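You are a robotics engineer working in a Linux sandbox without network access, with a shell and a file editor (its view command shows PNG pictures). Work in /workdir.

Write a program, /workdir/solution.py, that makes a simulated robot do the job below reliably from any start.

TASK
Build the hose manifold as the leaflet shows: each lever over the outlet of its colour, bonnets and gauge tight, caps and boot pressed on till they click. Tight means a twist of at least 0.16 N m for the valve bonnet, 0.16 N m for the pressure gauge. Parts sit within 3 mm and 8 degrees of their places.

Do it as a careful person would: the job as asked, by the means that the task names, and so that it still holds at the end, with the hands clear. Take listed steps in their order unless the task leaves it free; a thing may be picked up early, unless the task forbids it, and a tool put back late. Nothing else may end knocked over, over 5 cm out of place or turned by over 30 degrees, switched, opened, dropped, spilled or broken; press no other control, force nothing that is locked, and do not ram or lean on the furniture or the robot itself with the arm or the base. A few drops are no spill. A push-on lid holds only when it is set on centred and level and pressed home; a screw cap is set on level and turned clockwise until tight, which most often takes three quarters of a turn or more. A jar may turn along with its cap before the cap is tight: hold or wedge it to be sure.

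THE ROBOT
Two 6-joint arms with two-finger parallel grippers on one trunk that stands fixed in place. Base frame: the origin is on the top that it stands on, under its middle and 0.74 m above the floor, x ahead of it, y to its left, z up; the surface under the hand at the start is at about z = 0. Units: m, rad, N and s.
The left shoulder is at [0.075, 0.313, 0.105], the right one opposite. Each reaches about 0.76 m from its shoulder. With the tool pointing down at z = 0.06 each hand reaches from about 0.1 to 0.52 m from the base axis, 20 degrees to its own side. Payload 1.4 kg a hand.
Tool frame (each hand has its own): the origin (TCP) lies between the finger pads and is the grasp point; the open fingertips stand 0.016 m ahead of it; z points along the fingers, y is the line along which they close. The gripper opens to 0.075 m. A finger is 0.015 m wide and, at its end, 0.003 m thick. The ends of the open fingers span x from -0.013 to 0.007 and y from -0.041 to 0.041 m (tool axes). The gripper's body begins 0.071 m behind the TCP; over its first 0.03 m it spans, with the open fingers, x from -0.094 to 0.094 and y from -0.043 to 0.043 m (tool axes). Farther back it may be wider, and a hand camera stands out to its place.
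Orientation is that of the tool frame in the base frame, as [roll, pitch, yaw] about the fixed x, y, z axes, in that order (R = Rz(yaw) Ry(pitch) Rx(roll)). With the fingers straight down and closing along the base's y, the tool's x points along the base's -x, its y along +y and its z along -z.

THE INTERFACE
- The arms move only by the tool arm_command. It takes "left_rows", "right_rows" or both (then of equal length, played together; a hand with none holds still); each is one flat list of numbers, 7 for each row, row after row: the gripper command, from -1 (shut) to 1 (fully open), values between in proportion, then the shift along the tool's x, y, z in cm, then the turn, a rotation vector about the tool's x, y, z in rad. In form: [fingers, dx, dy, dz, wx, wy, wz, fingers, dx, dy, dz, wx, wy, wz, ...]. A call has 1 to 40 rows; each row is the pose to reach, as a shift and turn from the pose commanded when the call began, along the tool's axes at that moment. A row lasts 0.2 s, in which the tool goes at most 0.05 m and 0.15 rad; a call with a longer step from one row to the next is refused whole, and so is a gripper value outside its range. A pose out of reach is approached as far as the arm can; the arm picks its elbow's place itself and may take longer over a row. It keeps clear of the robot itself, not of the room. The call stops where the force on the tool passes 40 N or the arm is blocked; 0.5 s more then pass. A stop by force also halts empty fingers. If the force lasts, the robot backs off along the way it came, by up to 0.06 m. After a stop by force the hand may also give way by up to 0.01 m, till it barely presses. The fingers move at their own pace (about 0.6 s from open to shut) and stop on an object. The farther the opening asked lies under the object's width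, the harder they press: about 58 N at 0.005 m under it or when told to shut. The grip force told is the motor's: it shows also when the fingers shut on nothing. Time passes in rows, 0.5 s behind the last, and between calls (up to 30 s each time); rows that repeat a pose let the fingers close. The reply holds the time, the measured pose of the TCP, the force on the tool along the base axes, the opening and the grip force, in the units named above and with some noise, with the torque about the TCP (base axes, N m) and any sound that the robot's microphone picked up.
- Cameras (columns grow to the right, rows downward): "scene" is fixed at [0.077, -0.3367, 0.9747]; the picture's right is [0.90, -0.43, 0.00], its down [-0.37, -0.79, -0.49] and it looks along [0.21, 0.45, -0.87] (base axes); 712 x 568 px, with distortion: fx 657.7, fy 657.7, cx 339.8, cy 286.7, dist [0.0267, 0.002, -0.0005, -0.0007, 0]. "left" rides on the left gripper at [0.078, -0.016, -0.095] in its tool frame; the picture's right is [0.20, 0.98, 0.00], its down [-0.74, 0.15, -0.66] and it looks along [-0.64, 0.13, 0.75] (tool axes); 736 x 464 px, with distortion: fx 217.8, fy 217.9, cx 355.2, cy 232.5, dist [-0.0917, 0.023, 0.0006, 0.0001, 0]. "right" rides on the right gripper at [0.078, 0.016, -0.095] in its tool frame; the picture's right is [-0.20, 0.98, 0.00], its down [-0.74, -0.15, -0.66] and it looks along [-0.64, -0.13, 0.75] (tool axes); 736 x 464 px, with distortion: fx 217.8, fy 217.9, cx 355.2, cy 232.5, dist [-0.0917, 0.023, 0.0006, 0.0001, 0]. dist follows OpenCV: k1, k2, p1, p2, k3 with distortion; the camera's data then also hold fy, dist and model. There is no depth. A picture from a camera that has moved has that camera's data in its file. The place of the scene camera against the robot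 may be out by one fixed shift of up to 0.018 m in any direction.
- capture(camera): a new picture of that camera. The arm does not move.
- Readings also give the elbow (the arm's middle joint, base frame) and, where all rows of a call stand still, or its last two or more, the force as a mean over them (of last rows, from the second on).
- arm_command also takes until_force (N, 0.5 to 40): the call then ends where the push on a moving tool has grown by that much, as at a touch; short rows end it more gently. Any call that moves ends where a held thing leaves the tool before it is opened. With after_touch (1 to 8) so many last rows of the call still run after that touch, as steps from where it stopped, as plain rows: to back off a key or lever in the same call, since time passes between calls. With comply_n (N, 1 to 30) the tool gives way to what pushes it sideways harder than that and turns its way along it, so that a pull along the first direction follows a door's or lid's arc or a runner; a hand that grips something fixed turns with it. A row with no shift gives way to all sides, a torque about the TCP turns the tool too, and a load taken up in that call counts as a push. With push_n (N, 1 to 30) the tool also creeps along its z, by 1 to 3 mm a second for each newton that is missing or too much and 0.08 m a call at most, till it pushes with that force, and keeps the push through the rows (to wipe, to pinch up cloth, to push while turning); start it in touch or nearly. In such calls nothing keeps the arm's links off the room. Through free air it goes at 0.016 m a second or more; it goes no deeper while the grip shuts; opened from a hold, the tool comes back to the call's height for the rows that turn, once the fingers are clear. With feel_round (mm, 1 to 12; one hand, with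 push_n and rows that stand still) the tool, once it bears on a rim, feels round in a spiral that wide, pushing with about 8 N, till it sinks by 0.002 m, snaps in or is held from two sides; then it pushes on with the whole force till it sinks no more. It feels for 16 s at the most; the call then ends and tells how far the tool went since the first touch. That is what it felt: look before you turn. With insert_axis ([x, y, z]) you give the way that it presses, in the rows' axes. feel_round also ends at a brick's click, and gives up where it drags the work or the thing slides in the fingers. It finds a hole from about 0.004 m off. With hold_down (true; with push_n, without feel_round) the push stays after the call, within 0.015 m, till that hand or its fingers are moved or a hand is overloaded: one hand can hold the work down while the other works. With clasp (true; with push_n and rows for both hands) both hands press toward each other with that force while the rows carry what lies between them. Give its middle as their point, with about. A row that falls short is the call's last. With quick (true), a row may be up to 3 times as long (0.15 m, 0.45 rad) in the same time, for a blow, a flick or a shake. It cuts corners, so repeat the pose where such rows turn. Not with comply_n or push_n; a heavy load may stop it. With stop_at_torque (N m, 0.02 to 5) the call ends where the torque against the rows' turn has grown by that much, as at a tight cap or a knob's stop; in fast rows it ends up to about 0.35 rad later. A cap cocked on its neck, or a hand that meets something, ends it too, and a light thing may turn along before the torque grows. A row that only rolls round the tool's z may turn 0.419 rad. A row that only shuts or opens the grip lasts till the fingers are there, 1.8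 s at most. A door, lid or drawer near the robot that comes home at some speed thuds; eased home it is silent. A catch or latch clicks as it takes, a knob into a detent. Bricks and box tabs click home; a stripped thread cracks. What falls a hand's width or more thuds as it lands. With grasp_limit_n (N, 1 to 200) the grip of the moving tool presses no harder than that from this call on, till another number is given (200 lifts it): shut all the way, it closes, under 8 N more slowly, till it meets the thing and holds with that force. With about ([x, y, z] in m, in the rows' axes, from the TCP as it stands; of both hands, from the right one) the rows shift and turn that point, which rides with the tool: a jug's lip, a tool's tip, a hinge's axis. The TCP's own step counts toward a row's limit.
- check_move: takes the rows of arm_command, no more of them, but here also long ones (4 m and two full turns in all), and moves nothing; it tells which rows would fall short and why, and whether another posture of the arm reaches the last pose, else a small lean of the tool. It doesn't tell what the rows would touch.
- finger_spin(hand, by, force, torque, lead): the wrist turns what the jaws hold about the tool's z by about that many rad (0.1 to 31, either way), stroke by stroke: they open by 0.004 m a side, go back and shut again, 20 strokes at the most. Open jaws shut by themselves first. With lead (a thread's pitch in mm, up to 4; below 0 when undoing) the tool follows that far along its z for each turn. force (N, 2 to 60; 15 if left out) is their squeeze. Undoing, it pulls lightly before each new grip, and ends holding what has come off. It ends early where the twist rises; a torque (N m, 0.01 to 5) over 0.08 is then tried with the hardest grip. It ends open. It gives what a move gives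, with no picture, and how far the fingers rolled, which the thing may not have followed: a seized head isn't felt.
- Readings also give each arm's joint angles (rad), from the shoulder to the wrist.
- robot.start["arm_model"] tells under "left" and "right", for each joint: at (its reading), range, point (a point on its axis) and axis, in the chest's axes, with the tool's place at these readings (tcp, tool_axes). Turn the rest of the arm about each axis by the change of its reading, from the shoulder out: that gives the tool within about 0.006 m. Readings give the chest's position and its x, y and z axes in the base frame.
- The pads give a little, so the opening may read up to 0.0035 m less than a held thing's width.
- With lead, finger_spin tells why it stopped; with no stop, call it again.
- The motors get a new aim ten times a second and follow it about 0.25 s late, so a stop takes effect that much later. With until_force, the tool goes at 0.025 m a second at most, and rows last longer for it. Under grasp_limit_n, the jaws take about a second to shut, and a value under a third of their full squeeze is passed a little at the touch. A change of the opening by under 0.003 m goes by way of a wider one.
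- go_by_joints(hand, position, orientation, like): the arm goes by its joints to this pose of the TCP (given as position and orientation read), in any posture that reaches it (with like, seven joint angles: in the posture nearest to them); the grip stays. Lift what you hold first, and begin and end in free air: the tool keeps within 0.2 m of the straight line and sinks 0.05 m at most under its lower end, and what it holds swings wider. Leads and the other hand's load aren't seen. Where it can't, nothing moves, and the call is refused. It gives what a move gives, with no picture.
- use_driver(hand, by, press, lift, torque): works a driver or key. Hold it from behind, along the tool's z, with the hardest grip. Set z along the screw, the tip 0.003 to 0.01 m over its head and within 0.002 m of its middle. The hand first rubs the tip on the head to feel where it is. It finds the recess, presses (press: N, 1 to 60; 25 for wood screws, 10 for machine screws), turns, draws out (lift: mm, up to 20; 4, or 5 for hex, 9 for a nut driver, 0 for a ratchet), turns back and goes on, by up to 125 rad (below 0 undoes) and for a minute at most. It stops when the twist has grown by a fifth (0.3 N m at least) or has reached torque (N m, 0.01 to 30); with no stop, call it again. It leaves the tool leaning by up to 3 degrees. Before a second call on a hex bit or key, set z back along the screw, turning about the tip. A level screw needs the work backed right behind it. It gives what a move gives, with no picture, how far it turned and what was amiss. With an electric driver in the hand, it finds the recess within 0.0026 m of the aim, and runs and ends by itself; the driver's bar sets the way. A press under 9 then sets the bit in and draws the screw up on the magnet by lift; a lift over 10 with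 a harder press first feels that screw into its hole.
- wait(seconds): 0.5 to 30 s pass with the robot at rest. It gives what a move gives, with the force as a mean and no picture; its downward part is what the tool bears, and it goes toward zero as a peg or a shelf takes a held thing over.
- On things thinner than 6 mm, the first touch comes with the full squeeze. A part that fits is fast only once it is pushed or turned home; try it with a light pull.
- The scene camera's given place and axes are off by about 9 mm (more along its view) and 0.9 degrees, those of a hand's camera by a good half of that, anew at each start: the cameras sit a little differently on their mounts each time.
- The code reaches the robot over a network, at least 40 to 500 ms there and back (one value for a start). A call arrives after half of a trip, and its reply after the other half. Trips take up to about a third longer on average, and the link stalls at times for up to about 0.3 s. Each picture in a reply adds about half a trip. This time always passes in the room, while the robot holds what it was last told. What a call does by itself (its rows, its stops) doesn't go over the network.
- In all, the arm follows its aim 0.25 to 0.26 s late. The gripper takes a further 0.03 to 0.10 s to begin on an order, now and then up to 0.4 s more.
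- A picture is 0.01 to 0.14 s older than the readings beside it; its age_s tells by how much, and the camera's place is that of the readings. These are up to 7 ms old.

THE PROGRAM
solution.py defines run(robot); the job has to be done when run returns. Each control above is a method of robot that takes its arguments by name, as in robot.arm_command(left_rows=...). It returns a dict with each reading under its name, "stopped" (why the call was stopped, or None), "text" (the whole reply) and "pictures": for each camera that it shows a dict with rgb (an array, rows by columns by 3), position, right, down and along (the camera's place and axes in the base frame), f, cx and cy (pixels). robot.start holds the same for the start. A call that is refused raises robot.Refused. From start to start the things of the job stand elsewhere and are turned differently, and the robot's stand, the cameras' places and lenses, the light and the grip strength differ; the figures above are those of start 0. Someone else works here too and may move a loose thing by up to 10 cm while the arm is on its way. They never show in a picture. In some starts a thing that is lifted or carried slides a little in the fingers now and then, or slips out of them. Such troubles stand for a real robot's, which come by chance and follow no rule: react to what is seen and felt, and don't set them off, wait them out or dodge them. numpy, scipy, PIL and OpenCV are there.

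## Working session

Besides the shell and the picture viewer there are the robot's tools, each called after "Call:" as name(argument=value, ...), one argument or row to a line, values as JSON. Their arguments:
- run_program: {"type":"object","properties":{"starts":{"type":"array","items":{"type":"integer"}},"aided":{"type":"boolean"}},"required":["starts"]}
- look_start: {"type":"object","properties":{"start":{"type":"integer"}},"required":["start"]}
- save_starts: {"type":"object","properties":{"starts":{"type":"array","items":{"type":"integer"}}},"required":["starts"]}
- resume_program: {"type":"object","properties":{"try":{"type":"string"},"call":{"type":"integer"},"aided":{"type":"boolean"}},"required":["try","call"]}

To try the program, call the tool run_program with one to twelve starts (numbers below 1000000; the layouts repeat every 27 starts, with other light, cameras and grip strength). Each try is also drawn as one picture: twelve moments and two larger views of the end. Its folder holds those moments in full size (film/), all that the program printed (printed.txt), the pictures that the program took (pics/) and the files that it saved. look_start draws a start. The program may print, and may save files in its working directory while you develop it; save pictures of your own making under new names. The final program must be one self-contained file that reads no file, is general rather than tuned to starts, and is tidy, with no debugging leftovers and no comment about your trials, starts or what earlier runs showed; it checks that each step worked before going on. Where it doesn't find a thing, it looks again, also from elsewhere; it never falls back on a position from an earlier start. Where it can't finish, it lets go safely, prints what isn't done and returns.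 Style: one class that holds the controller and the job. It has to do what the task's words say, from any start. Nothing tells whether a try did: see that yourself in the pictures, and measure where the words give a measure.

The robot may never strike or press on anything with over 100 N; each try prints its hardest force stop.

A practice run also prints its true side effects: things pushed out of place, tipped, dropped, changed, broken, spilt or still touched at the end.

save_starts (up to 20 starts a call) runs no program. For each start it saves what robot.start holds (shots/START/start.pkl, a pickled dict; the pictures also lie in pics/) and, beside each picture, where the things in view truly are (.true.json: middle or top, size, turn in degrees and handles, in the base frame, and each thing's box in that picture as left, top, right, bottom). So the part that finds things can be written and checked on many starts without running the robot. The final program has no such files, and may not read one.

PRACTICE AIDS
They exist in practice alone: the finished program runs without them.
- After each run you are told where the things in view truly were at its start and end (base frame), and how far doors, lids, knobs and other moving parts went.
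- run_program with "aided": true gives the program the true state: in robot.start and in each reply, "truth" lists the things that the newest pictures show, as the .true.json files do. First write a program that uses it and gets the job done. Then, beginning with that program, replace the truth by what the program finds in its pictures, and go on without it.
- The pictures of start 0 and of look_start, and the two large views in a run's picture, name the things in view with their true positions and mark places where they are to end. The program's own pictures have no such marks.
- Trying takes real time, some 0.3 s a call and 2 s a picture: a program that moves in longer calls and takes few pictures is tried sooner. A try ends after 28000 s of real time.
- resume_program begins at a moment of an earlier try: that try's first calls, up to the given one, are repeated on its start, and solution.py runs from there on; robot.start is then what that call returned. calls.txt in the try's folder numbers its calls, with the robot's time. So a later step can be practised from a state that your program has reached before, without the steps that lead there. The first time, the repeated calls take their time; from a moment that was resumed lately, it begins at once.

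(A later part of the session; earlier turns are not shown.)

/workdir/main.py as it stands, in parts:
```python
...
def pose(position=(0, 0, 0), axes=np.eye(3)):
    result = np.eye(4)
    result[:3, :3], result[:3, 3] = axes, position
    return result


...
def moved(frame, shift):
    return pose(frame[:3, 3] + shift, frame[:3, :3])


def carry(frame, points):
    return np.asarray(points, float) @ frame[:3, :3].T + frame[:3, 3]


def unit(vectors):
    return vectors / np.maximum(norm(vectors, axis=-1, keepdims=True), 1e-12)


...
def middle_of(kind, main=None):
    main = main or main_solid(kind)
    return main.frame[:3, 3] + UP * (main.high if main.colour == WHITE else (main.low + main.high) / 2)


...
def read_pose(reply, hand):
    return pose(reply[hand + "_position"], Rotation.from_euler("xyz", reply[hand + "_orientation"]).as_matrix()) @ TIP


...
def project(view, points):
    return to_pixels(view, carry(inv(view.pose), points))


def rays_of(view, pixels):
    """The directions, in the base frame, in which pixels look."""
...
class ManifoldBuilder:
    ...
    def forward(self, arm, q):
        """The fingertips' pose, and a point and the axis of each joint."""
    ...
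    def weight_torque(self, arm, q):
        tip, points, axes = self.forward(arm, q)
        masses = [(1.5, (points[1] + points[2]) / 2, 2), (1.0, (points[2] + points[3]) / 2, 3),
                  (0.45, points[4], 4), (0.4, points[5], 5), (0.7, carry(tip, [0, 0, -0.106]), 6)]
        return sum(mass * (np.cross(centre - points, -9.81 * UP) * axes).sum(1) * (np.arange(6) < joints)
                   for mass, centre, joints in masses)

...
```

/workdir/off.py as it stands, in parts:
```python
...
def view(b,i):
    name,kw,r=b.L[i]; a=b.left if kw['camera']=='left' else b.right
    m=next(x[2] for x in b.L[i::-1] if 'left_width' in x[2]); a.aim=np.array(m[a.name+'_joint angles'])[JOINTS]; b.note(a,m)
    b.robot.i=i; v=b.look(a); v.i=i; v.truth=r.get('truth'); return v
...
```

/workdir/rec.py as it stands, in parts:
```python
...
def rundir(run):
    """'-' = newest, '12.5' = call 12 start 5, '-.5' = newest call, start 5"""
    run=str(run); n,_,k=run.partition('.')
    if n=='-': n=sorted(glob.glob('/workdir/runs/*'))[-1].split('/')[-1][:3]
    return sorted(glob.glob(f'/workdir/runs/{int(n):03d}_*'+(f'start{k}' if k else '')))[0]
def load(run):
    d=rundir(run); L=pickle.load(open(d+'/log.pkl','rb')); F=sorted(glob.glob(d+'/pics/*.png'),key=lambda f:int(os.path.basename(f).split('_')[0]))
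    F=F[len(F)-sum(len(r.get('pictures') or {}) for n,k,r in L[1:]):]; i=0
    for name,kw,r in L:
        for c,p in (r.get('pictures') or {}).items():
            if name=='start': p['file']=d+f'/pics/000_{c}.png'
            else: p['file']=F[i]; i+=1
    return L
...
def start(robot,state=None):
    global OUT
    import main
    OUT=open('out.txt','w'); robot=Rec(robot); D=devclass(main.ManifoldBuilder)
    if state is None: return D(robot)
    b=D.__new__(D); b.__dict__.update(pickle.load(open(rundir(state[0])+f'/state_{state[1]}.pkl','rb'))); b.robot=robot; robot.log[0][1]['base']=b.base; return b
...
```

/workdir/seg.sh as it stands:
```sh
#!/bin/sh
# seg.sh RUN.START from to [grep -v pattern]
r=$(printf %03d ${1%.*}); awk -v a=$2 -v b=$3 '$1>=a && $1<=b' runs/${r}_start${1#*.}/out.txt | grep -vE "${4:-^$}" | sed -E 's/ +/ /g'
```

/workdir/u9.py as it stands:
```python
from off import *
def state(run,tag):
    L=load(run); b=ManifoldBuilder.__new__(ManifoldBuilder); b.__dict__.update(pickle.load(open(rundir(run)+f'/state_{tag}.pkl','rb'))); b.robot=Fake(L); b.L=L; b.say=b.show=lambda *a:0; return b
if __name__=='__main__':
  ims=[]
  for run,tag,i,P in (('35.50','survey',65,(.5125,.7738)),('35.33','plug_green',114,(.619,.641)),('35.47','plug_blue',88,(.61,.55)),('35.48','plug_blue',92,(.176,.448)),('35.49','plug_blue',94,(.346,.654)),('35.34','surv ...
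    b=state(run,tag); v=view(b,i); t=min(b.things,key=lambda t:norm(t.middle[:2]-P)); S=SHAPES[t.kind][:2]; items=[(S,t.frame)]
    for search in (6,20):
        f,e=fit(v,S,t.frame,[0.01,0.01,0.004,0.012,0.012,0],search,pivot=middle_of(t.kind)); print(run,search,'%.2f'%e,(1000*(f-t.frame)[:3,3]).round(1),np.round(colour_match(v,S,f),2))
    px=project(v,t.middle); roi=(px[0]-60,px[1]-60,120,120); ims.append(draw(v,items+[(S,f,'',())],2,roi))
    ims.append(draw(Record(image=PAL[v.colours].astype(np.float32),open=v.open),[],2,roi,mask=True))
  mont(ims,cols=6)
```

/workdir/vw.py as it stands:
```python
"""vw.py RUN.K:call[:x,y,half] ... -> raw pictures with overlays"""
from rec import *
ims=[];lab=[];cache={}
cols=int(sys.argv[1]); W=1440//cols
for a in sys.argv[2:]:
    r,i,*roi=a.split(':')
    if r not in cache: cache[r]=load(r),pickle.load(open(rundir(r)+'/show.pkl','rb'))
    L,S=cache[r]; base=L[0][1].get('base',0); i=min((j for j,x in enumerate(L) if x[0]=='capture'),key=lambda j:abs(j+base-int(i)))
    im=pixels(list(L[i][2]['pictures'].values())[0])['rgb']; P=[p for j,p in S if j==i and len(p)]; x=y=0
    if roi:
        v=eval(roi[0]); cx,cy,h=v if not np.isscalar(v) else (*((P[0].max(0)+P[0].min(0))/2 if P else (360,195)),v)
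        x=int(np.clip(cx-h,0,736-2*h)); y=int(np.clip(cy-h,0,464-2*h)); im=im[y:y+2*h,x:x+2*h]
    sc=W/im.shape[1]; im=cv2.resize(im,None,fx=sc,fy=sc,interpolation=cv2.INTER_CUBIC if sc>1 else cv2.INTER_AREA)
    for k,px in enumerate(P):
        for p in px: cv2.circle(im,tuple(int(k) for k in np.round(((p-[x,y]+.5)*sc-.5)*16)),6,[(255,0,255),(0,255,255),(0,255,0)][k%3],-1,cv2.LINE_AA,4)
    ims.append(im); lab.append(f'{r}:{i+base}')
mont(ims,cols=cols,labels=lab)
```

View /workdir/v/a.png

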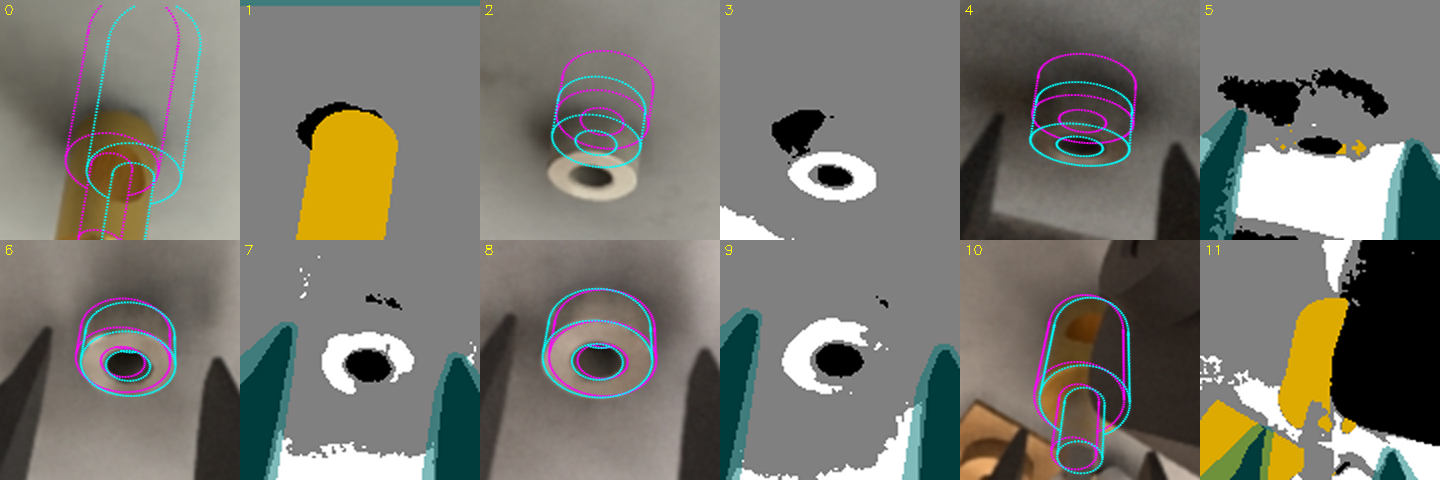

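```bash
cd /workdir; export OMP_NUM_THREADS=1 OPENBLAS_NUM_THREADS=1; cat > v1.py <<'E'
from u9 import *
for run,tag,i,P,dy in (('35.50','survey',65,(.5125,.7738),52),('35.33','plug_green',114,(.619,.641),30),('35.33','survey',65,(.669,.577),0),('35.47','plug_blue',88,(.61,.55),12)):
    b=state(run,tag); v=view(b,i); t=min(b.things,key=lambda t:norm(t.middle[:2]-P)); S=SHAPES[t.kind][:2]
    px=project(v,t.middle)+[-3,dy]; eye=v.pose[:3,3]; start=moved(t.frame,eye+rays_of(v,px)[0]*norm(t.middle-eye)-t.middle)
    for _ in range(2): start,e=fit(v,S,start,[0.02,0.02,0.02,0.05,0.05,0],10,pivot=middle_of(t.kind))
    r=b.L[i-1][2]; a=b.left
    print(run,'%.2f'%e,'shift',(1000*(carry(start,middle_of(t.kind))-t.middle)).round(1),'axis',start[:2,2].round(3),'eye',eye.round(3),'q',v.q.round(2),'age',b.L[i][2]['pictures']['left']['age_s'],'moved since reply',(1000*(b.forward(a,v.q)[0]-read_pose(r,'left'))[:3,3]).round(1))
    print('    torque',b.weight_torque(a,v.q).round(1),'errors',(a.errors*1000).round(1)[[0,1,2,3,4,5,13,14,15,18,19,20,21,22]], r['text'][-200:].replace('\n',' | ')[-120:])
E
python v1.py
```

```text
35.50 0.80 shift [ 7.3 10.1 28.8] axis [-0.033 -0.038] eye [0.428 0.659 0.147] q [-0.79  1.03  0.38  0.79  1.59 -0.03] age 0.04 moved since reply [-0.8 -1.  -0.3]
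    torque [ 0.  13.4  6.   1.4 -0.   0. ] errors [ -8.3   8.4   9.2  42.6  -6.4  21.    0.1   0.9   5.6   7.4   1.6   1.   -6.1 -17. ] 2, -2.094] | chest position: [-0.0001, -0.0001, 0.105] | chest axes: [[1.0, 0.0, 0.0], [0.0, 1.0, 0.0], [0.0, 0.0, 1.0]]
35.33 0.80 shift [ 7.6  5.3 15.8] axis [-0.048 -0.001] eye [0.508 0.555 0.108] q [-0.54  1.1   0.42  0.75  1.59 -0.02] age 0.05 moved since reply [-0.8 -0.   1.9]
    torque [ 0.  13.8  6.2  1.3 -0.   0. ] errors [  3.2   8.8   3.5  26.7  -1.9  13.9   0.3   2.    5.5  -1.    0.5   0.8  -3.6 -18. ] , -2.094] | chest position: [-0.0002, -0.0002, 0.1052] | chest axes: [[1.0, 0.0, 0.0], [0.0, 1.0, 0.0], [0.0, 0.0, 1.0]]
35.33 0.83 shift [-3.4 -1.3  3.5] axis [0.029 0.022] eye [0.548 0.503 0.133] q [-0.42  0.97  0.61  0.54  1.58 -0.01] age 0.042 moved since reply [-0.8 -0.1  0.3]
    torque [ 0.  13.4  6.4  1.5 -0.   0. ] errors [  2.4  14.4   4.7  25.8  -2.4  13.4  -0.1   1.4   4.8  -0.8   1.2   1.2  -3.3 -19.2] , -2.094] | chest position: [-0.0002, -0.0002, 0.1052] | chest axes: [[1.0, 0.0, 0.0], [0.0, 1.0, 0.0], [0.0, 0.0, 1.0]]
35.47 0.50 shift [4.4 2.7 6.3] axis [-0.009 -0.016] eye [0.505 0.487 0.077] q [-0.43  1.21  0.35  0.99  1.57  0.04] age 0.033 moved since reply [1.1 0.4 1.4]
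    torque [ 0.  13.8  5.8  0.9  0.  -0. ] errors [  2.   18.3  -2.5  39.1   6.4 -45.1  -0.4   0.1   4.8   2.4  -1.    1.4  -3.1 -14.1] [2.094, -1.92] | chest position: [0.0001, -0.0, 0.105] | chest axes: [[1.0, 0.0, 0.0], [0.0, 1.0, 0.0], [0.0, 0.0, 1.0]]
```

```bash
cd /workdir; export OMP_NUM_THREADS=1 OPENBLAS_NUM_THREADS=1; cat > v2.py <<'E'
from u9 import *
import re
NM={'gland ring':'ring','valve bonnet':'bonnet','spacer collar':'collar','stem cap':'cap','valve plug':'plug'}
for k in map(int,sys.argv[1:]):
    run='35.%d'%k; b=state(run,'survey'); txt=open(rundir(run)+'/out.txt').read()
    I=sorted({int(m[1]) for m in re.finditer(r'(?m)^(\d+) +(look1|look2|not seen)',txt)}); a=b.left
    for i in I:
        if b.L[i][0]!='capture' or b.L[i][1]['camera']!='left': continue
        v=view(b,i); tip=b.tip(a)[:3,3]
        if norm((tip-a.base)[:2])<0.53: continue
        T=[t for t in b.things if t.kind in NM.values() and norm((t.middle-tip)[:2])<0.04]
        if not T: continue
        t=T[0]; S=SHAPES[t.kind][:2]; eye=v.pose[:3,3]; F=[]
        for dy in (0,18,36,54):
            px=project(v,t.middle)+[0,dy]; f=moved(t.frame,eye+rays_of(v,px)[0]*norm(t.middle-eye)-t.middle)
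            for _ in range(2): f,e=fit(v,S,f,[0.02,0.02,0.02,0.05,0.05,0],10,pivot=middle_of(t.kind))
            F.append((e,f))
        e,f=max(F,key=lambda x:x[0]); d=1000*(carry(f,middle_of(t.kind))-t.middle); out=unit((tip-a.base)*[1,1,0])
        prev=[np.array(x[2]['left_joint angles'])[JOINTS] for x in b.L[:i] if 'left_joint angles' in x[2]]
        if e>0.45: print(k,i,t.kind[:4],'%.2f out %.1f z %.1f lean %.3f'%(e,d@out,d[2],f[:3,2]@out),'q',v.q[1:4].round(2),'dq',(prev[-1]-prev[-2])[1:4].round(2),'tipz %.3f'%tip[2],b.L[i-1][2]['left_wrist_force'])
E
(python v2.py 28 32 33 34 37 > v/o1.txt & python v2.py 40 47 49 50 > v/o2.txt; wait); cat v/o1.txt v/o2.txt
```

```text
28 65 plug 0.83 out -3.9 z 2.1 lean 0.038 q [0.95 0.51 0.81] dq [ 1.09 -1.3  -0.63] tipz 0.153 [-0.8, 0.1, 1.5]
32 95 ring 0.77 out -3.9 z 5.3 lean -0.019 q [0.95 0.61 1.07] dq [ 0.7  -0.9  -0.08] tipz 0.087 [11.3, 7.1, 3.4]
32 97 ring 0.63 out -3.2 z 3.5 lean 0.009 q [0.96 0.86 0.85] dq [ 0.01  0.25 -0.22] tipz 0.016 [2.0, 1.4, 2.9]
33 65 plug 0.82 out -3.7 z 3.5 lean 0.036 q [0.97 0.61 0.54] dq [ 1.1 -1.2 -0.9] tipz 0.136 [-10.1, -4.1, -3.5]
33 67 plug 0.78 out -3.4 z 4.8 lean -0.031 q [0.94 0.9  0.33] dq [-0.02  0.28 -0.21] tipz 0.066 [9.6, 4.0, 1.3]
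33 114 ring 0.80 out 7.2 z 18.0 lean -0.047 q [1.1  0.42 0.75] dq [ 0.23 -0.08 -0.67] tipz 0.091 [-9.6, -6.6, -3.0]
34 97 ring 0.76 out -2.3 z 2.1 lean -0.003 q [1.08 0.5  0.84] dq [ 0.51 -0.53 -0.65] tipz 0.102 [-0.2, 0.2, 1.8]
34 202 bonn 0.87 out -3.4 z 2.2 lean -0.001 q [1.16 0.49 0.38] dq [ 0.    0.   -0.01] tipz 0.142 [-1.4, -1.6, 0.0]
34 213 bonn 0.86 out -23.7 z 2.2 lean -0.005 q [1.17 0.43 0.63] dq [ 0.63 -0.97  0.32] tipz 0.111 [-9.7, -6.3, -1.3]
34 225 bonn 0.89 out -23.6 z 2.1 lean -0.006 q [1.16 0.45 0.61] dq [ 0.42 -0.61  0.18] tipz 0.110 [-10.3, -6.4, -0.9]
34 237 bonn 0.85 out -23.9 z 2.0 lean -0.014 q [1.17 0.44 0.61] dq [ 0.42 -0.61  0.18] tipz 0.108 [-9.2, -5.9, -2.2]
34 249 bonn 0.85 out -24.6 z 1.8 lean -0.006 q [1.19 0.38 0.65] dq [ 0.11 -0.14  0.08] tipz 0.111 [-7.5, -5.5, 0.2]
34 261 bonn 0.86 out -24.7 z 1.5 lean -0.017 q [1.2  0.36 0.66] dq [ 0.45 -0.69  0.22] tipz 0.113 [-4.2, -2.3, -0.1]
34 278 bonn 0.87 out -24.9 z 5.5 lean -0.019 q [1.2  0.37 0.64] dq [ 0.71 -0.68 -0.84] tipz 0.112 [-10.4, -6.0, -1.4]
37 65 plug 0.79 out -3.3 z 3.3 lean -0.011 q [0.9  0.46 1.24] dq [ 1.04 -1.36 -0.2 ] tipz 0.147 [-8.6, -6.2, -3.8]
37 67 plug 0.83 out -2.6 z 2.7 lean 0.011 q [0.86 0.8  1.04] dq [-0.04  0.34 -0.2 ] tipz 0.074 [0.6, 0.4, 2.7]
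37 88 ring 0.83 out -2.8 z 3.7 lean -0.031 q [0.93 0.62 1.11] dq [ 0.7  -0.95  0.25] tipz 0.088 [2.1, 1.9, 3.8]
37 90 ring 0.64 out -1.1 z 3.1 lean -0.022 q [0.94 0.89 0.87] dq [ 0.01  0.27 -0.24] tipz 0.014 [-4.8, -1.9, 0.6]
40 73 plug 0.73 out -2.3 z 2.6 lean -0.013 q [0.83 0.55 1.25] dq [ 1.62 -1.59 -0.26] tipz 0.147 [-7.9, -1.8, -3.0]
47 86 ring 0.76 out -1.7 z 5.1 lean -0.029 q [1.02 0.51 0.95] dq [ 1.02 -1.25 -0.11] tipz 0.078 [-9.3, -4.8, -3.3]
47 88 ring 0.51 out 5.5 z 6.0 lean -0.026 q [1.21 0.35 0.99] dq [ 0.19 -0.16  0.04] tipz 0.022 [-5.3, -3.8, 1.0]
47 90 ring 0.77 out -2.0 z 4.0 lean -0.021 q [0.99 0.53 0.92] dq [-0.22  0.17 -0.07] tipz 0.094 [2.0, 1.2, 2.1]
47 116 ring 0.75 out -3.8 z 5.2 lean -0.002 q [0.98 0.55 0.92] dq [ 0.87 -1.01 -0.37] tipz 0.095 [1.4, 1.0, 3.4]
47 120 ring 0.72 out 0.7 z 5.0 lean -0.029 q [1.04 0.43 1.01] dq [-0.04 -0.17  0.15] tipz 0.091 [-9.1, -3.6, -2.9]
47 122 ring 0.52 out 2.1 z 1.4 lean -0.041 q [1.1  0.57 0.9 ] dq [ 0.06  0.13 -0.11] tipz 0.020 [0.1, -0.5, 2.8]
49 158 bonn 0.83 out -0.8 z 3.5 lean -0.003 q [1.13 0.46 0.66] dq [-0.   -0.02 -0.01] tipz 0.124 [0.7, 0.4, 1.6]
50 65 plug 0.81 out 11.2 z 29.2 lean -0.087 q [1.03 0.38 0.79] dq [ 1.17 -1.44 -0.66] tipz 0.142 [-5.7, -7.1, -2.7]
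50 118 bonn 0.89 out 1.5 z 6.1 lean -0.015 q [0.97 0.51 1.24] dq [ 0.48 -0.62 -0.19] tipz 0.083 [-7.8, -4.0, -4.2]
50 120 bonn 0.85 out -1.3 z 2.6 lean -0.012 q [1.02 0.63 1.11] dq [ 0.05  0.12 -0.13] tipz 0.027 [-0.4, 0.3, 3.2]
```

```bash
cd /workdir; export OMP_NUM_THREADS=1 OPENBLAS_NUM_THREADS=1; python - <<'E'
from u9 import *
for run,i in (('35.50',65),('35.33',114),('35.28',65),('35.33',65),('35.34',97),('35.47',88)):
    L=pickle.load(open(rundir(run)+'/log.pkl','rb')); G=pickle.load(open(rundir(run)+'/lags.pkl','rb'))
    r=L[i-1][2]; q=np.array(r['left_joint angles'])[JOINTS]; g=min((g for g in G if g[0]==1),key=lambda g:norm(g[4]-q))
    print(run,L[i-1][0],len(L[i-1][1]['left_rows'])//7,'rows dt %.1f'%(r['time']-[x[2]['time'] for x in L[:i-1] if 'time' in x[2]][-1]),'reached',g[4][1:4].round(3),'last rows',[x[1:4].round(3).tolist() for x in g[5]])
    print('   ',[l for l in r['text'].split('\n') if not l.startswith(('time','left','right','chest'))],[(t['name'],t['centre']) for t in L[i][2]['truth']][:3], L[i][2].get('time'),r['time'])
E
```

```text
35.50 arm_command 27 rows dt 36.6 reached [1.031 0.372 0.787] last rows [[0.963, 0.491, 0.712], [1.027, 0.396, 0.779], [1.027, 0.396, 0.779], [1.027, 0.396, 0.779]]
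    [] [('manifold body', [0.46, 0.263, 0.04]), ('valve plug', [0.122, 0.418, 0.052]), ('gland ring', [0.236, 0.485, 0.007])] None 173.4
35.33 arm_command 25 rows dt 7.3 reached [1.105 0.42  0.748] last rows [[1.009, 0.594, 0.634], [1.152, 0.344, 0.796], [1.152, 0.344, 0.796], [1.152, 0.344, 0.796]]
    [] [('manifold body', [0.454, 0.225, 0.04]), ('valve plug', [0.171, 0.214, 0.052]), ('gland ring', [0.53, 0.494, 0.007])] None 237.9
35.28 arm_command 33 rows dt 37.6 reached [0.954 0.506 0.807] last rows [[0.977, 0.478, 0.848], [0.952, 0.552, 0.778], [0.952, 0.552, 0.778], [0.952, 0.552, 0.778]]
    [] [('manifold body', [0.424, 0.191, 0.04]), ('valve plug', [0.18, 0.533, 0.052]), ('gland ring', [0.411, 0.477, 0.007])] None 165.7
35.33 arm_command 34 rows dt 37.6 reached [0.967 0.61  0.54 ] last rows [[0.984, 0.494, 0.609], [0.987, 0.567, 0.545], [0.987, 0.567, 0.545], [0.987, 0.567, 0.545]]
    [] [('manifold body', [0.454, 0.225, 0.04]), ('valve plug', [0.171, 0.214, 0.052]), ('gland ring', [0.53, 0.494, 0.007])] None 161.9
35.34 arm_command 40 rows dt 12.8 reached [1.088 0.48  0.839] last rows [[1.068, 0.536, 0.795], [1.106, 0.487, 0.825], [1.106, 0.487, 0.825], [1.106, 0.487, 0.825]]
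    [] [('manifold body', [0.462, 0.313, 0.04]), ('valve plug', [0.436, 0.217, 0.068]), ('gland ring', [0.259, 0.173, 0.007])] None 207.8
35.47 arm_command 6 rows dt 3.3 reached [1.209 0.353 0.994] last rows [[1.161, 0.428, 0.967], [1.219, 0.365, 0.991], [1.219, 0.365, 0.991], [1.219, 0.365, 0.991]]
    [] [('manifold body', [0.383, 0.264, 0.04]), ('valve plug', [0.314, 0.516, 0.052]), ('gland ring', [0.585, 0.602, 0.007])] None 233.6
```

```bash
cd /workdir; export OMP_NUM_THREADS=1 OPENBLAS_NUM_THREADS=1; ./seg.sh 35.34 196 236 "steer|held|station" | cut -c1-130; echo; ./seg.sh 35.34 272 310 "steer|held|station"| cut -c1-130; echo; ./seg.sh 35.49 154 182 "steer|held|station"| cut -c1-130;  python vw.py 3 35.34:202 35.34:213 35.34:278
```

```text
196 peck ring 90 0 (0, 0) [-0.1 -0.1 -7.9] lag [21.8]
199 CHECK ring 0.65 [-0.2 0.2 0.5] heading 0.0 0.65 0.29 0.14 -0.03 -0.10 -0.02 0.06
199 TRUTH ring [0.436, 0.217, 0.071] 35 0 [0.064, 0.078]
199 == checkpoint ring_blue
199 ===== bonnet blue t=344 real=481
199 drag bonnet left [712.7 658.3 10.7] [-78.9 -43.3 -0.0] 60 90
202 look1 [-1.2 -3.7 0.0] 0.87
204 touch 0.01425 0.004484 [708.2 652.9 22.2]
206 dragged to [627.0 607.3 0.5] [10.0, 4.9, 1.8]
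208 pick bonnet left [632.7 611.3 10.7] yaw -15 tilt 43 skew 0 room 6 relay
210 not seen
210 drag bonnet left [693.6 641.8 10.7] [-79.2 -42.7 -0.0] 52 90
213 look1 [2.2 0.7 -0.0] 0.87
215 touch 0.01384 0.005706 [692.2 640.1 22.4]
216 touch 0.01384 0.0001584 [694.2 642.0 22.3]
218 dragged to [609.8 595.9 1.0] [9.8, 4.9, 2.0]
220 pick bonnet left [616.5 599.7 10.7] yaw -15 tilt 43 skew 0 room 13 relay
222 not seen
222 drag bonnet left [694.3 642.9 10.7] [-79.2 -42.8 -0.0] 52 90
225 look1 [2.0 -1.0 -0.0] 0.89
227 touch 0.01383 0.007239 [692.4 639.7 23.0]
228 touch 0.01383 0.0004027 [693.2 641.0 22.6]
230 dragged to [609.5 594.2 1.0] [9.1, 4.1, 2.2]
232 pick bonnet left [617.1 599.1 10.7] yaw -15 tilt 43 skew 0 room 13 relay
234 not seen
234 drag bonnet left [693.8 642.6 10.7] [-79.2 -42.8 -0.0] 52 90

274 CHECK bonnet 0.08 [-0.3 -0.2 -6.4] heading 0.0 0.08 0.07 0.05 0.01 0.01 0.01 0.00
274 TRUTH bonnet [0.338, 0.653, 0.011] -2 0 [0.0, 0.022]
276 CHECK bonnet 0.09 [-0.1 -0.7 -5.8] heading 0.0 0.09 0.08 0.07 0.04 0.01 0.01 -0.00
276 TRUTH bonnet [0.338, 0.653, 0.011] -2 0 [0.0, 0.022]
276 drag bonnet left [694.5 642.0 10.7] [-79.2 -42.7 -0.0] 52 90
278 look1 [1.8 1.5 -0.0] 0.88
280 touch 0.01389 0.007873 [694.0 642.7 23.1]
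281 touch 0.01389 0.002025 [694.4 643.9 21.1]
283 dragged to [616.9 601.5 20.4] [8.7, 4.6, 4.5]
285 pick bonnet left [617.1 600.8 10.7] yaw -15 tilt 43 skew 0 room 13 relay
287 look1 [1.4 -3.5 0.0] 0.88
289 look2 [5.3 0.8 0.0] 0.80 depth z 1.4
292 width 0.0512 [6.0 0.1 6.5]
294 put down bonnet [140.0 620.0 0.0] 0 [0.0 0.0 1000.0]
298 touch 0.006115 0.001755 [142.0 623.8 19.9]
301 pick bonnet left [141.9 622.8 10.7] yaw 0 tilt 10 skew 0 room 64 direct
303 look1 [-2.4 0.7 -0.0] 0.72
305 look2 [0.2 -0.6 -0.0] 0.86 depth z -0.3
310 width 0.0512 [2.0 0.1 9.1]

155 CHECK ring 0.63 [-0.5 0.2 1.4] heading 0.0 0.60 0.63 0.36 0.11 -0.05 -0.06 -0.06
155 TRUTH ring [0.41, 0.142, 0.071] 74 0 [0.064, 0.078]
155 == checkpoint ring_blue
155 ===== bonnet blue t=303 real=455
155 drag bonnet left [663.9 656.7 10.7] [-77.5 -45.8 -0.0] 52 90
158 look1 [0.8 -2.4 0.0] 0.84
160 touch 0.0135 0.004139 [661.1 653.5 23.7]
162 dragged to [587.9 610.8 21.4] [8.6, 4.2, 4.6]
164 pick bonnet left [587.2 608.5 10.7] yaw -15 tilt 40 skew 0 room 16 relay
166 not seen
166 pick bonnet left [186.9 504.2 10.7] yaw 0 tilt 10 skew 0 room 32 direct
168 look1 [-1.2 1.1 0.0] 0.85
170 look2 [0.1 -0.4 0.0] 0.81 depth z 0.6
173 width 0.0505 [0.5 0.0 10.0]
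```

View /workdir/v/a.png

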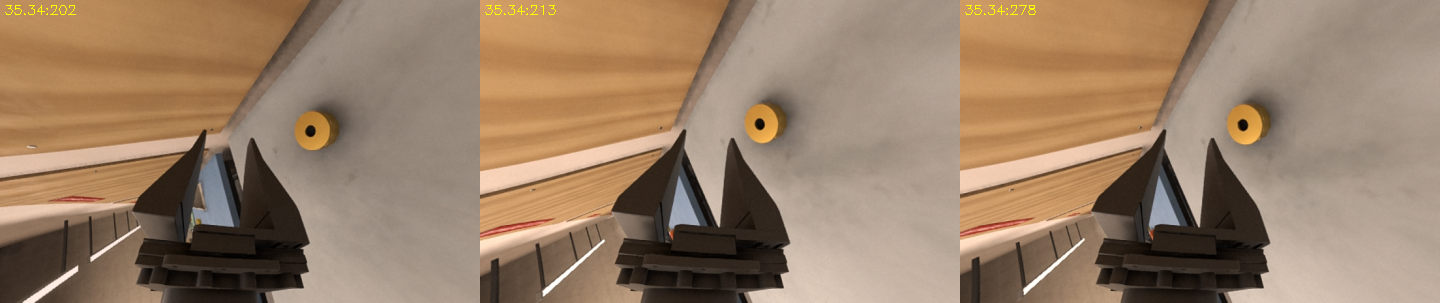

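```bash
cd /workdir; wc -l src/*.py main.py; cat solution.py; cat rec.py; cat src/a_head.py
```

```text
   121 src/a_head.py
   321 src/b_shapes.py
   286 src/c_motion.py
   232 src/d_see.py
   730 src/e_job.py
  1690 main.py
  3380 total
import sys; sys.path.insert(0,'/workdir')
from main import *
import rec
def run(robot): rec.hardest(robot)
import pickle,numpy as np,cv2,glob,os,sys,time
np.set_printoptions(precision=4,suppress=True,linewidth=200)
class Rec:
    """Proxy that logs every call (pictures without pixels)."""
    def __init__(s,robot): s.r=robot; s.start=robot.start; s.Refused=robot.Refused; s.log=[('start',{},s.strip(robot.start))]; s.lags=[]
    def strip(s,r): return {k:({c:{a:b for a,b in p.items() if a!='rgb'} for c,p in v.items()} if k=='pictures' else v) for k,v in r.items()}
    def __getattr__(s,name):
        def f(**kw):
            r=getattr(s.r,name)(**kw); s.log.append((name,kw,s.strip(r))); return r
        return f
    def save(s): pickle.dump(s.log,open('log.pkl','wb')); pickle.dump(s.lags,open('lags.pkl','wb'))
def rundir(run):
    """'-' = newest, '12.5' = call 12 start 5, '-.5' = newest call, start 5"""
    run=str(run); n,_,k=run.partition('.')
    if n=='-': n=sorted(glob.glob('/workdir/runs/*'))[-1].split('/')[-1][:3]
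    return sorted(glob.glob(f'/workdir/runs/{int(n):03d}_*'+(f'start{k}' if k else '')))[0]
def load(run):
    d=rundir(run); L=pickle.load(open(d+'/log.pkl','rb')); F=sorted(glob.glob(d+'/pics/*.png'),key=lambda f:int(os.path.basename(f).split('_')[0]))
    F=F[len(F)-sum(len(r.get('pictures') or {}) for n,k,r in L[1:]):]; i=0
    for name,kw,r in L:
        for c,p in (r.get('pictures') or {}).items():
            if name=='start': p['file']=d+f'/pics/000_{c}.png'
            else: p['file']=F[i]; i+=1
    return L
def pixels(p):
    if 'rgb' not in p: p['rgb']=np.ascontiguousarray(cv2.imread(p['file'])[...,::-1])
    return p
def mont(ims,out='/workdir/v/a.png',cols=2,labels=None,scale=1):
    ims=[cv2.resize(np.ascontiguousarray(i[...,::-1]),None,fx=scale,fy=scale,interpolation=cv2.INTER_CUBIC if scale>1 else cv2.INTER_AREA) for i in ims]
    H=max(i.shape[0] for i in ims);W=max(i.shape[1] for i in ims)
    ims=[cv2.copyMakeBorder(i,0,H-i.shape[0],0,W-i.shape[1],0) for i in ims]
    for k,i in enumerate(ims): cv2.putText(i,str(labels[k] if labels else k),(4,14),0,0.45,(0,255,255),1)
    ims+=[ims[0]*0]*(-len(ims)%cols)
    cv2.imwrite(out,np.vstack([np.hstack(ims[k:k+cols]) for k in range(0,len(ims),cols)]))
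def devclass(Base):
    import main
    class D(Base):
        def say(s,*a):
            f=lambda x: '['+' '.join('%.1f'%(1000*k) for k in x)+']' if isinstance(x,np.ndarray) else '%.4g'%x if isinstance(x,float) else str(x)
            print(len(s.robot.log)+s.__dict__.get('base',0)-1,*map(f,a),file=OUT,flush=True)
        def show(s,view,solids,frame,blockers=()):
            SHOW.append((len(s.robot.log)-1,main.outline(view,solids,frame,blockers)[1].astype(np.float32)))
        def keep(s,tag):
            for v in s.shots: v.image=v.colours=v.open=None
            d={k:v for k,v in s.__dict__.items() if k!='robot'}; d['base']=len(s.robot.log)+s.__dict__.get('base',0)-1
            pickle.dump(d,open(f'state_{tag}.pkl','wb')); s.say('== checkpoint',tag)
        def truth(s,name):
            T=[t for t in s.robot.log[-1][2].get('truth') or [] if name in t['name']]; p=s.tip(s.left)[:3,3]
            if T: t=min(T,key=lambda t:np.linalg.norm(t['centre']-p)); s.say('    TRUTH',name,t['centre'],t.get('yaw'),t.get('tilt'),t['foot_top_z'])
    return D
SHOW=[]; OUT=None
def start(robot,state=None):
    global OUT
    import main
    OUT=open('out.txt','w'); robot=Rec(robot); D=devclass(main.ManifoldBuilder)
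    if state is None: return D(robot)
    b=D.__new__(D); b.__dict__.update(pickle.load(open(rundir(state[0])+f'/state_{state[1]}.pkl','rb'))); b.robot=robot; robot.log[0][1]['base']=b.base; return b
def finish(b):
    b.robot.save(); pickle.dump(SHOW,open('show.pkl','wb'))
def whole(robot,state=None,only=None,limit=1500):
    """The job, going on with the other stations after a failure, with a checkpoint after each step."""
    import main,traceback,shutil
    b=start(robot,state); shutil.copy(main.__file__,'main_copy.txt'); failed=[]; t0=time.time()
    try:
        if state is None: b.survey(); b.keep('survey')
        for kind,st in b.steps():
            if kind in st.done or st.name in failed: continue
            if only and not only(kind,st): continue
            if len(b.robot.log)>limit: b.say('LIMIT'); break
            b.say('=====',kind,st.name,'t=%.0f real=%.0f'%(b.reply['time'],time.time()-t0))
            try: b.install(kind,st); b.keep(kind.split()[-1]+'_'+st.name)
            except (main.Trouble,main.DeadEnd) as e: b.say('FAILED',kind,st.name,e); failed.append(st.name)
            finish(b)
        for a in b.arms: b.park(a)
        b.say('END',failed,'t=%.0f real=%.0f'%(b.reply['time'],time.time()-t0))
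    except Exception: b.say('CRASH',traceback.format_exc())
    finally: finish(b)
def hardest(robot,port=True,valve=True):
    """one valve and the port, with the worst placed parts"""
    import main
    B=main.ManifoldBuilder; plan=B.plan; drag=B.drag
    def hard(b,t):
        r=min(np.linalg.norm((t.middle-a.base)[:2]) for a in b.arms); return max((r-0.4)/0.28,(0.25-r)/0.16,(0.2-np.linalg.norm(t.middle[:2]))/0.1)
    def ok(b,t):
        T=[o for o in b.things if o.kind==t.kind and o.support>0.7] or [t]
        if any(o.support>=10 and len(o.sightings)<3 for o in T): return t.support>=10 and len(t.sightings)<3
        return t is max(T,key=lambda o:hard(b,o))
    B.plan=lambda b,t,st: plan(b,t,st) if ok(b,t) else None
    B.drag=lambda b,t,a: ok(b,t) and drag(b,t,a)
    steps=B.steps
    def some(b):
        c=max((t for t in b.things if 'lever' in t.kind),key=lambda t:hard(b,t)).kind.split()[0]
        return [(k,s) for k,s in steps(b) if s.name==c and valve or s.name=='port' and port]
    B.steps=some; whole(robot)
"""Builds the hose manifold with two soft arms and their hand cameras."""
import re
from itertools import combinations, permutations, product
from types import SimpleNamespace as Record

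import cv2
import numpy as np
from scipy.spatial.transform import Rotation

inv, norm, rad = np.linalg.inv, np.linalg.norm, np.radians
MM = 0.001


def turn(vector):
    return cv2.Rodrigues(np.asarray(vector, float))[0]


def turn_of(matrix):
    return Rotation.from_matrix(matrix).as_rotvec()


def pose(position=(0, 0, 0), axes=np.eye(3)):
    result = np.eye(4)
    result[:3, :3], result[:3, 3] = axes, position
    return result


def nudge(six):
    return pose(six[:3], turn(six[3:6]))


def upright(position, yaw=0.0):
    return pose(position, turn([0, 0, yaw]))


def hand_pose(position, yaw, tilt, roll=0.0):
    """Fingers down and leaning toward yaw by tilt; without roll they close along a level line."""
    return pose(position, turn([0, 0, yaw]) @ turn([0, np.pi - tilt, 0]) @ turn([0, 0, -roll]))


def moved(frame, shift):
    return pose(frame[:3, 3] + shift, frame[:3, :3])


def carry(frame, points):
    return np.asarray(points, float) @ frame[:3, :3].T + frame[:3, 3]


def unit(vectors):
    return vectors / np.maximum(norm(vectors, axis=-1, keepdims=True), 1e-12)


def wrap(angle, period=2 * np.pi):
    return (angle + period / 2) % period - period / 2


def bearing(vector):
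    return np.arctan2(vector[1], vector[0])


def polar(angle, length=1.0):
    return length * np.array([np.cos(angle), np.sin(angle), 0.0])


def without(items, item):
    return [other for other in items if other is not item]


UP = np.array([0.0, 0.0, 1.0])
TIP = pose((-0.002, 0, 0.016))  # the middle of the fingertips, in the tool frame
JOINTS = [0, 1, 3, 4, 5, 6]
STIFFNESS = np.array([80, 80, 80, 10, 10, 10.0])
FRICTION = np.array([8, 7.5, 19, 11, 11, 13]) * 1e-3  # rad by which a joint trails its command
LOAD_FRICTION = np.array([0, 1.4, 0, 0, 0, 0]) * 1e-3  # and by how much more for each N m that it bears
ELBOW_STRAIGHT = 0.24
# How far an arm may be off: joint offsets, camera shift and turn, sag per N m, and its base's shift and lean.
ERROR_SIZES = np.r_[10, 30, 30, 50, 50, 50, [5] * 3, [10] * 3, [3] * 6, 15, 3, 5, 6, 15] * 1e-3
ERRORS = len(ERROR_SIZES)
# Corners of a finger in mm from the middle of the fingertips; y counts outward from its pad.
FINGER = np.array([(9, 0, 0), (-7, 0, 0), (9, 3, 0), (-7, 3, 0), (0, 30, -56), (9, 0, -81), (0, 20, -81),
                   (-92, 0, -81), (-92, 10, -81)])
OPEN_TIPS = np.array([(9.3, -39.5, 0), (9.3, 39.5, 0)]) * MM
WIDEST = 0.075
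HANDLE_WIDTH = 0.0193  # of a lever
TRAVEL_HEIGHT = 0.145  # above everything on the table
SWING_REACH = 0.44  # short of the leaflet
RELAY_COST = 30  # of putting a part down and taking it anew, against degrees of an awkward grasp
PITCH = 0.0926  # from valve to valve
PORT = np.array([0.084, 0, 0])  # from the middle valve


def part(width, grip, mass, home, edges, turns=0, clicks=False, tilt=10):
    return Record(width=width * MM, grip=grip * MM, mass=mass, home=home * MM, edges=np.array(edges) * MM,
                  turns=turns, clicks=clicks, tilt=tilt)


# What the jaws read as they hold it; height of the fingertips over its foot (0: they feel for the table); mass;
# height of its foot when it is home; heights at which its foot must pass an edge on the way there.
PARTS = {
    "plug": part(13.4, 62, 0.32, 16, [72]),
    "ring": part(30.6, 0, 0.02, 64, [111, 90]),
    "bonnet": part(51.1, 10, 0.28, 62.5, [93, 72], turns=3),
    "gauge": part(43, 23, 0.16, 70.5, [79.4], turns=4, tilt=25),
    "boot": part(53.9, 9, 0.02, 90.5, [106], clicks=True),
    "collar": part(25.5, 0, 0.01, 84, [111, 90]),
    "cap": part(18, 0, 0.0, 111.5, [120], clicks=True),
    **{colour + " lever": part(22.1, 0, 0.11, 93, [120, 111]) for colour in ("green", "yellow", "blue")},
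}
# Where to try a part that meets an edge: mm ahead and to the left.
SEARCH = [(0, 0), (0, 0), (1, 0), (-1, 0), (2, 0), (-2, 0), (0.5, 0.8), (0.5, -0.8), (-1, 0.8), (-1, -0.8), (3, 0), (-3, 0)]
# Places to look from: heading, reach, height, tilt, roll (degrees and m).
LOOKOUTS = {
    "right": [(30, 0.3, 0.16, 10, 0), (45, 0.42, 0.165, 17, 0), (66, 0.31, 0.15, 6, -75), (60, 0.22, 0.145, 2, 0),
              (40, 0.3, 0.15, 6, 75), (20, 0.36, 0.24, 28, 0), (12, 0.43, 0.16, 17, 0), (5, 0.3, 0.15, 6, 75),
              (25, 0.33, 0.145, 6, -70), (-12, 0.36, 0.15, 12, 0), (-15, 0.22, 0.145, 2, 0), (15, 0.18, 0.14, 2, 0)],
    "left": [(-45, 0.22, 0.145, 2, 0), (-35, 0.3, 0.15, 6, 75), (-30, 0.42, 0.165, 17, 0), (-15, 0.3, 0.15, 6, -75),
             (-8, 0.33, 0.24, 28, 0), (2, 0.42, 0.165, 17, 0), (15, 0.3, 0.15, 6, 75), (30, 0.42, 0.165, 17, 75),
             (35, 0.44, 0.16, 20, 0), (18, 0.42, 0.165, 17, -75), (45, 0.54, 0.165, 33, -75), (45, 0.3, 0.15, 6, -75),
             (45, 0.19, 0.145, 2, -75), (15, 0.18, 0.14, 2, 0), (45, 0.33, 0.24, 28, 0), (65, 0.42, 0.165, 17, 0),
             (75, 0.2, 0.145, 2, 0)],
}
```

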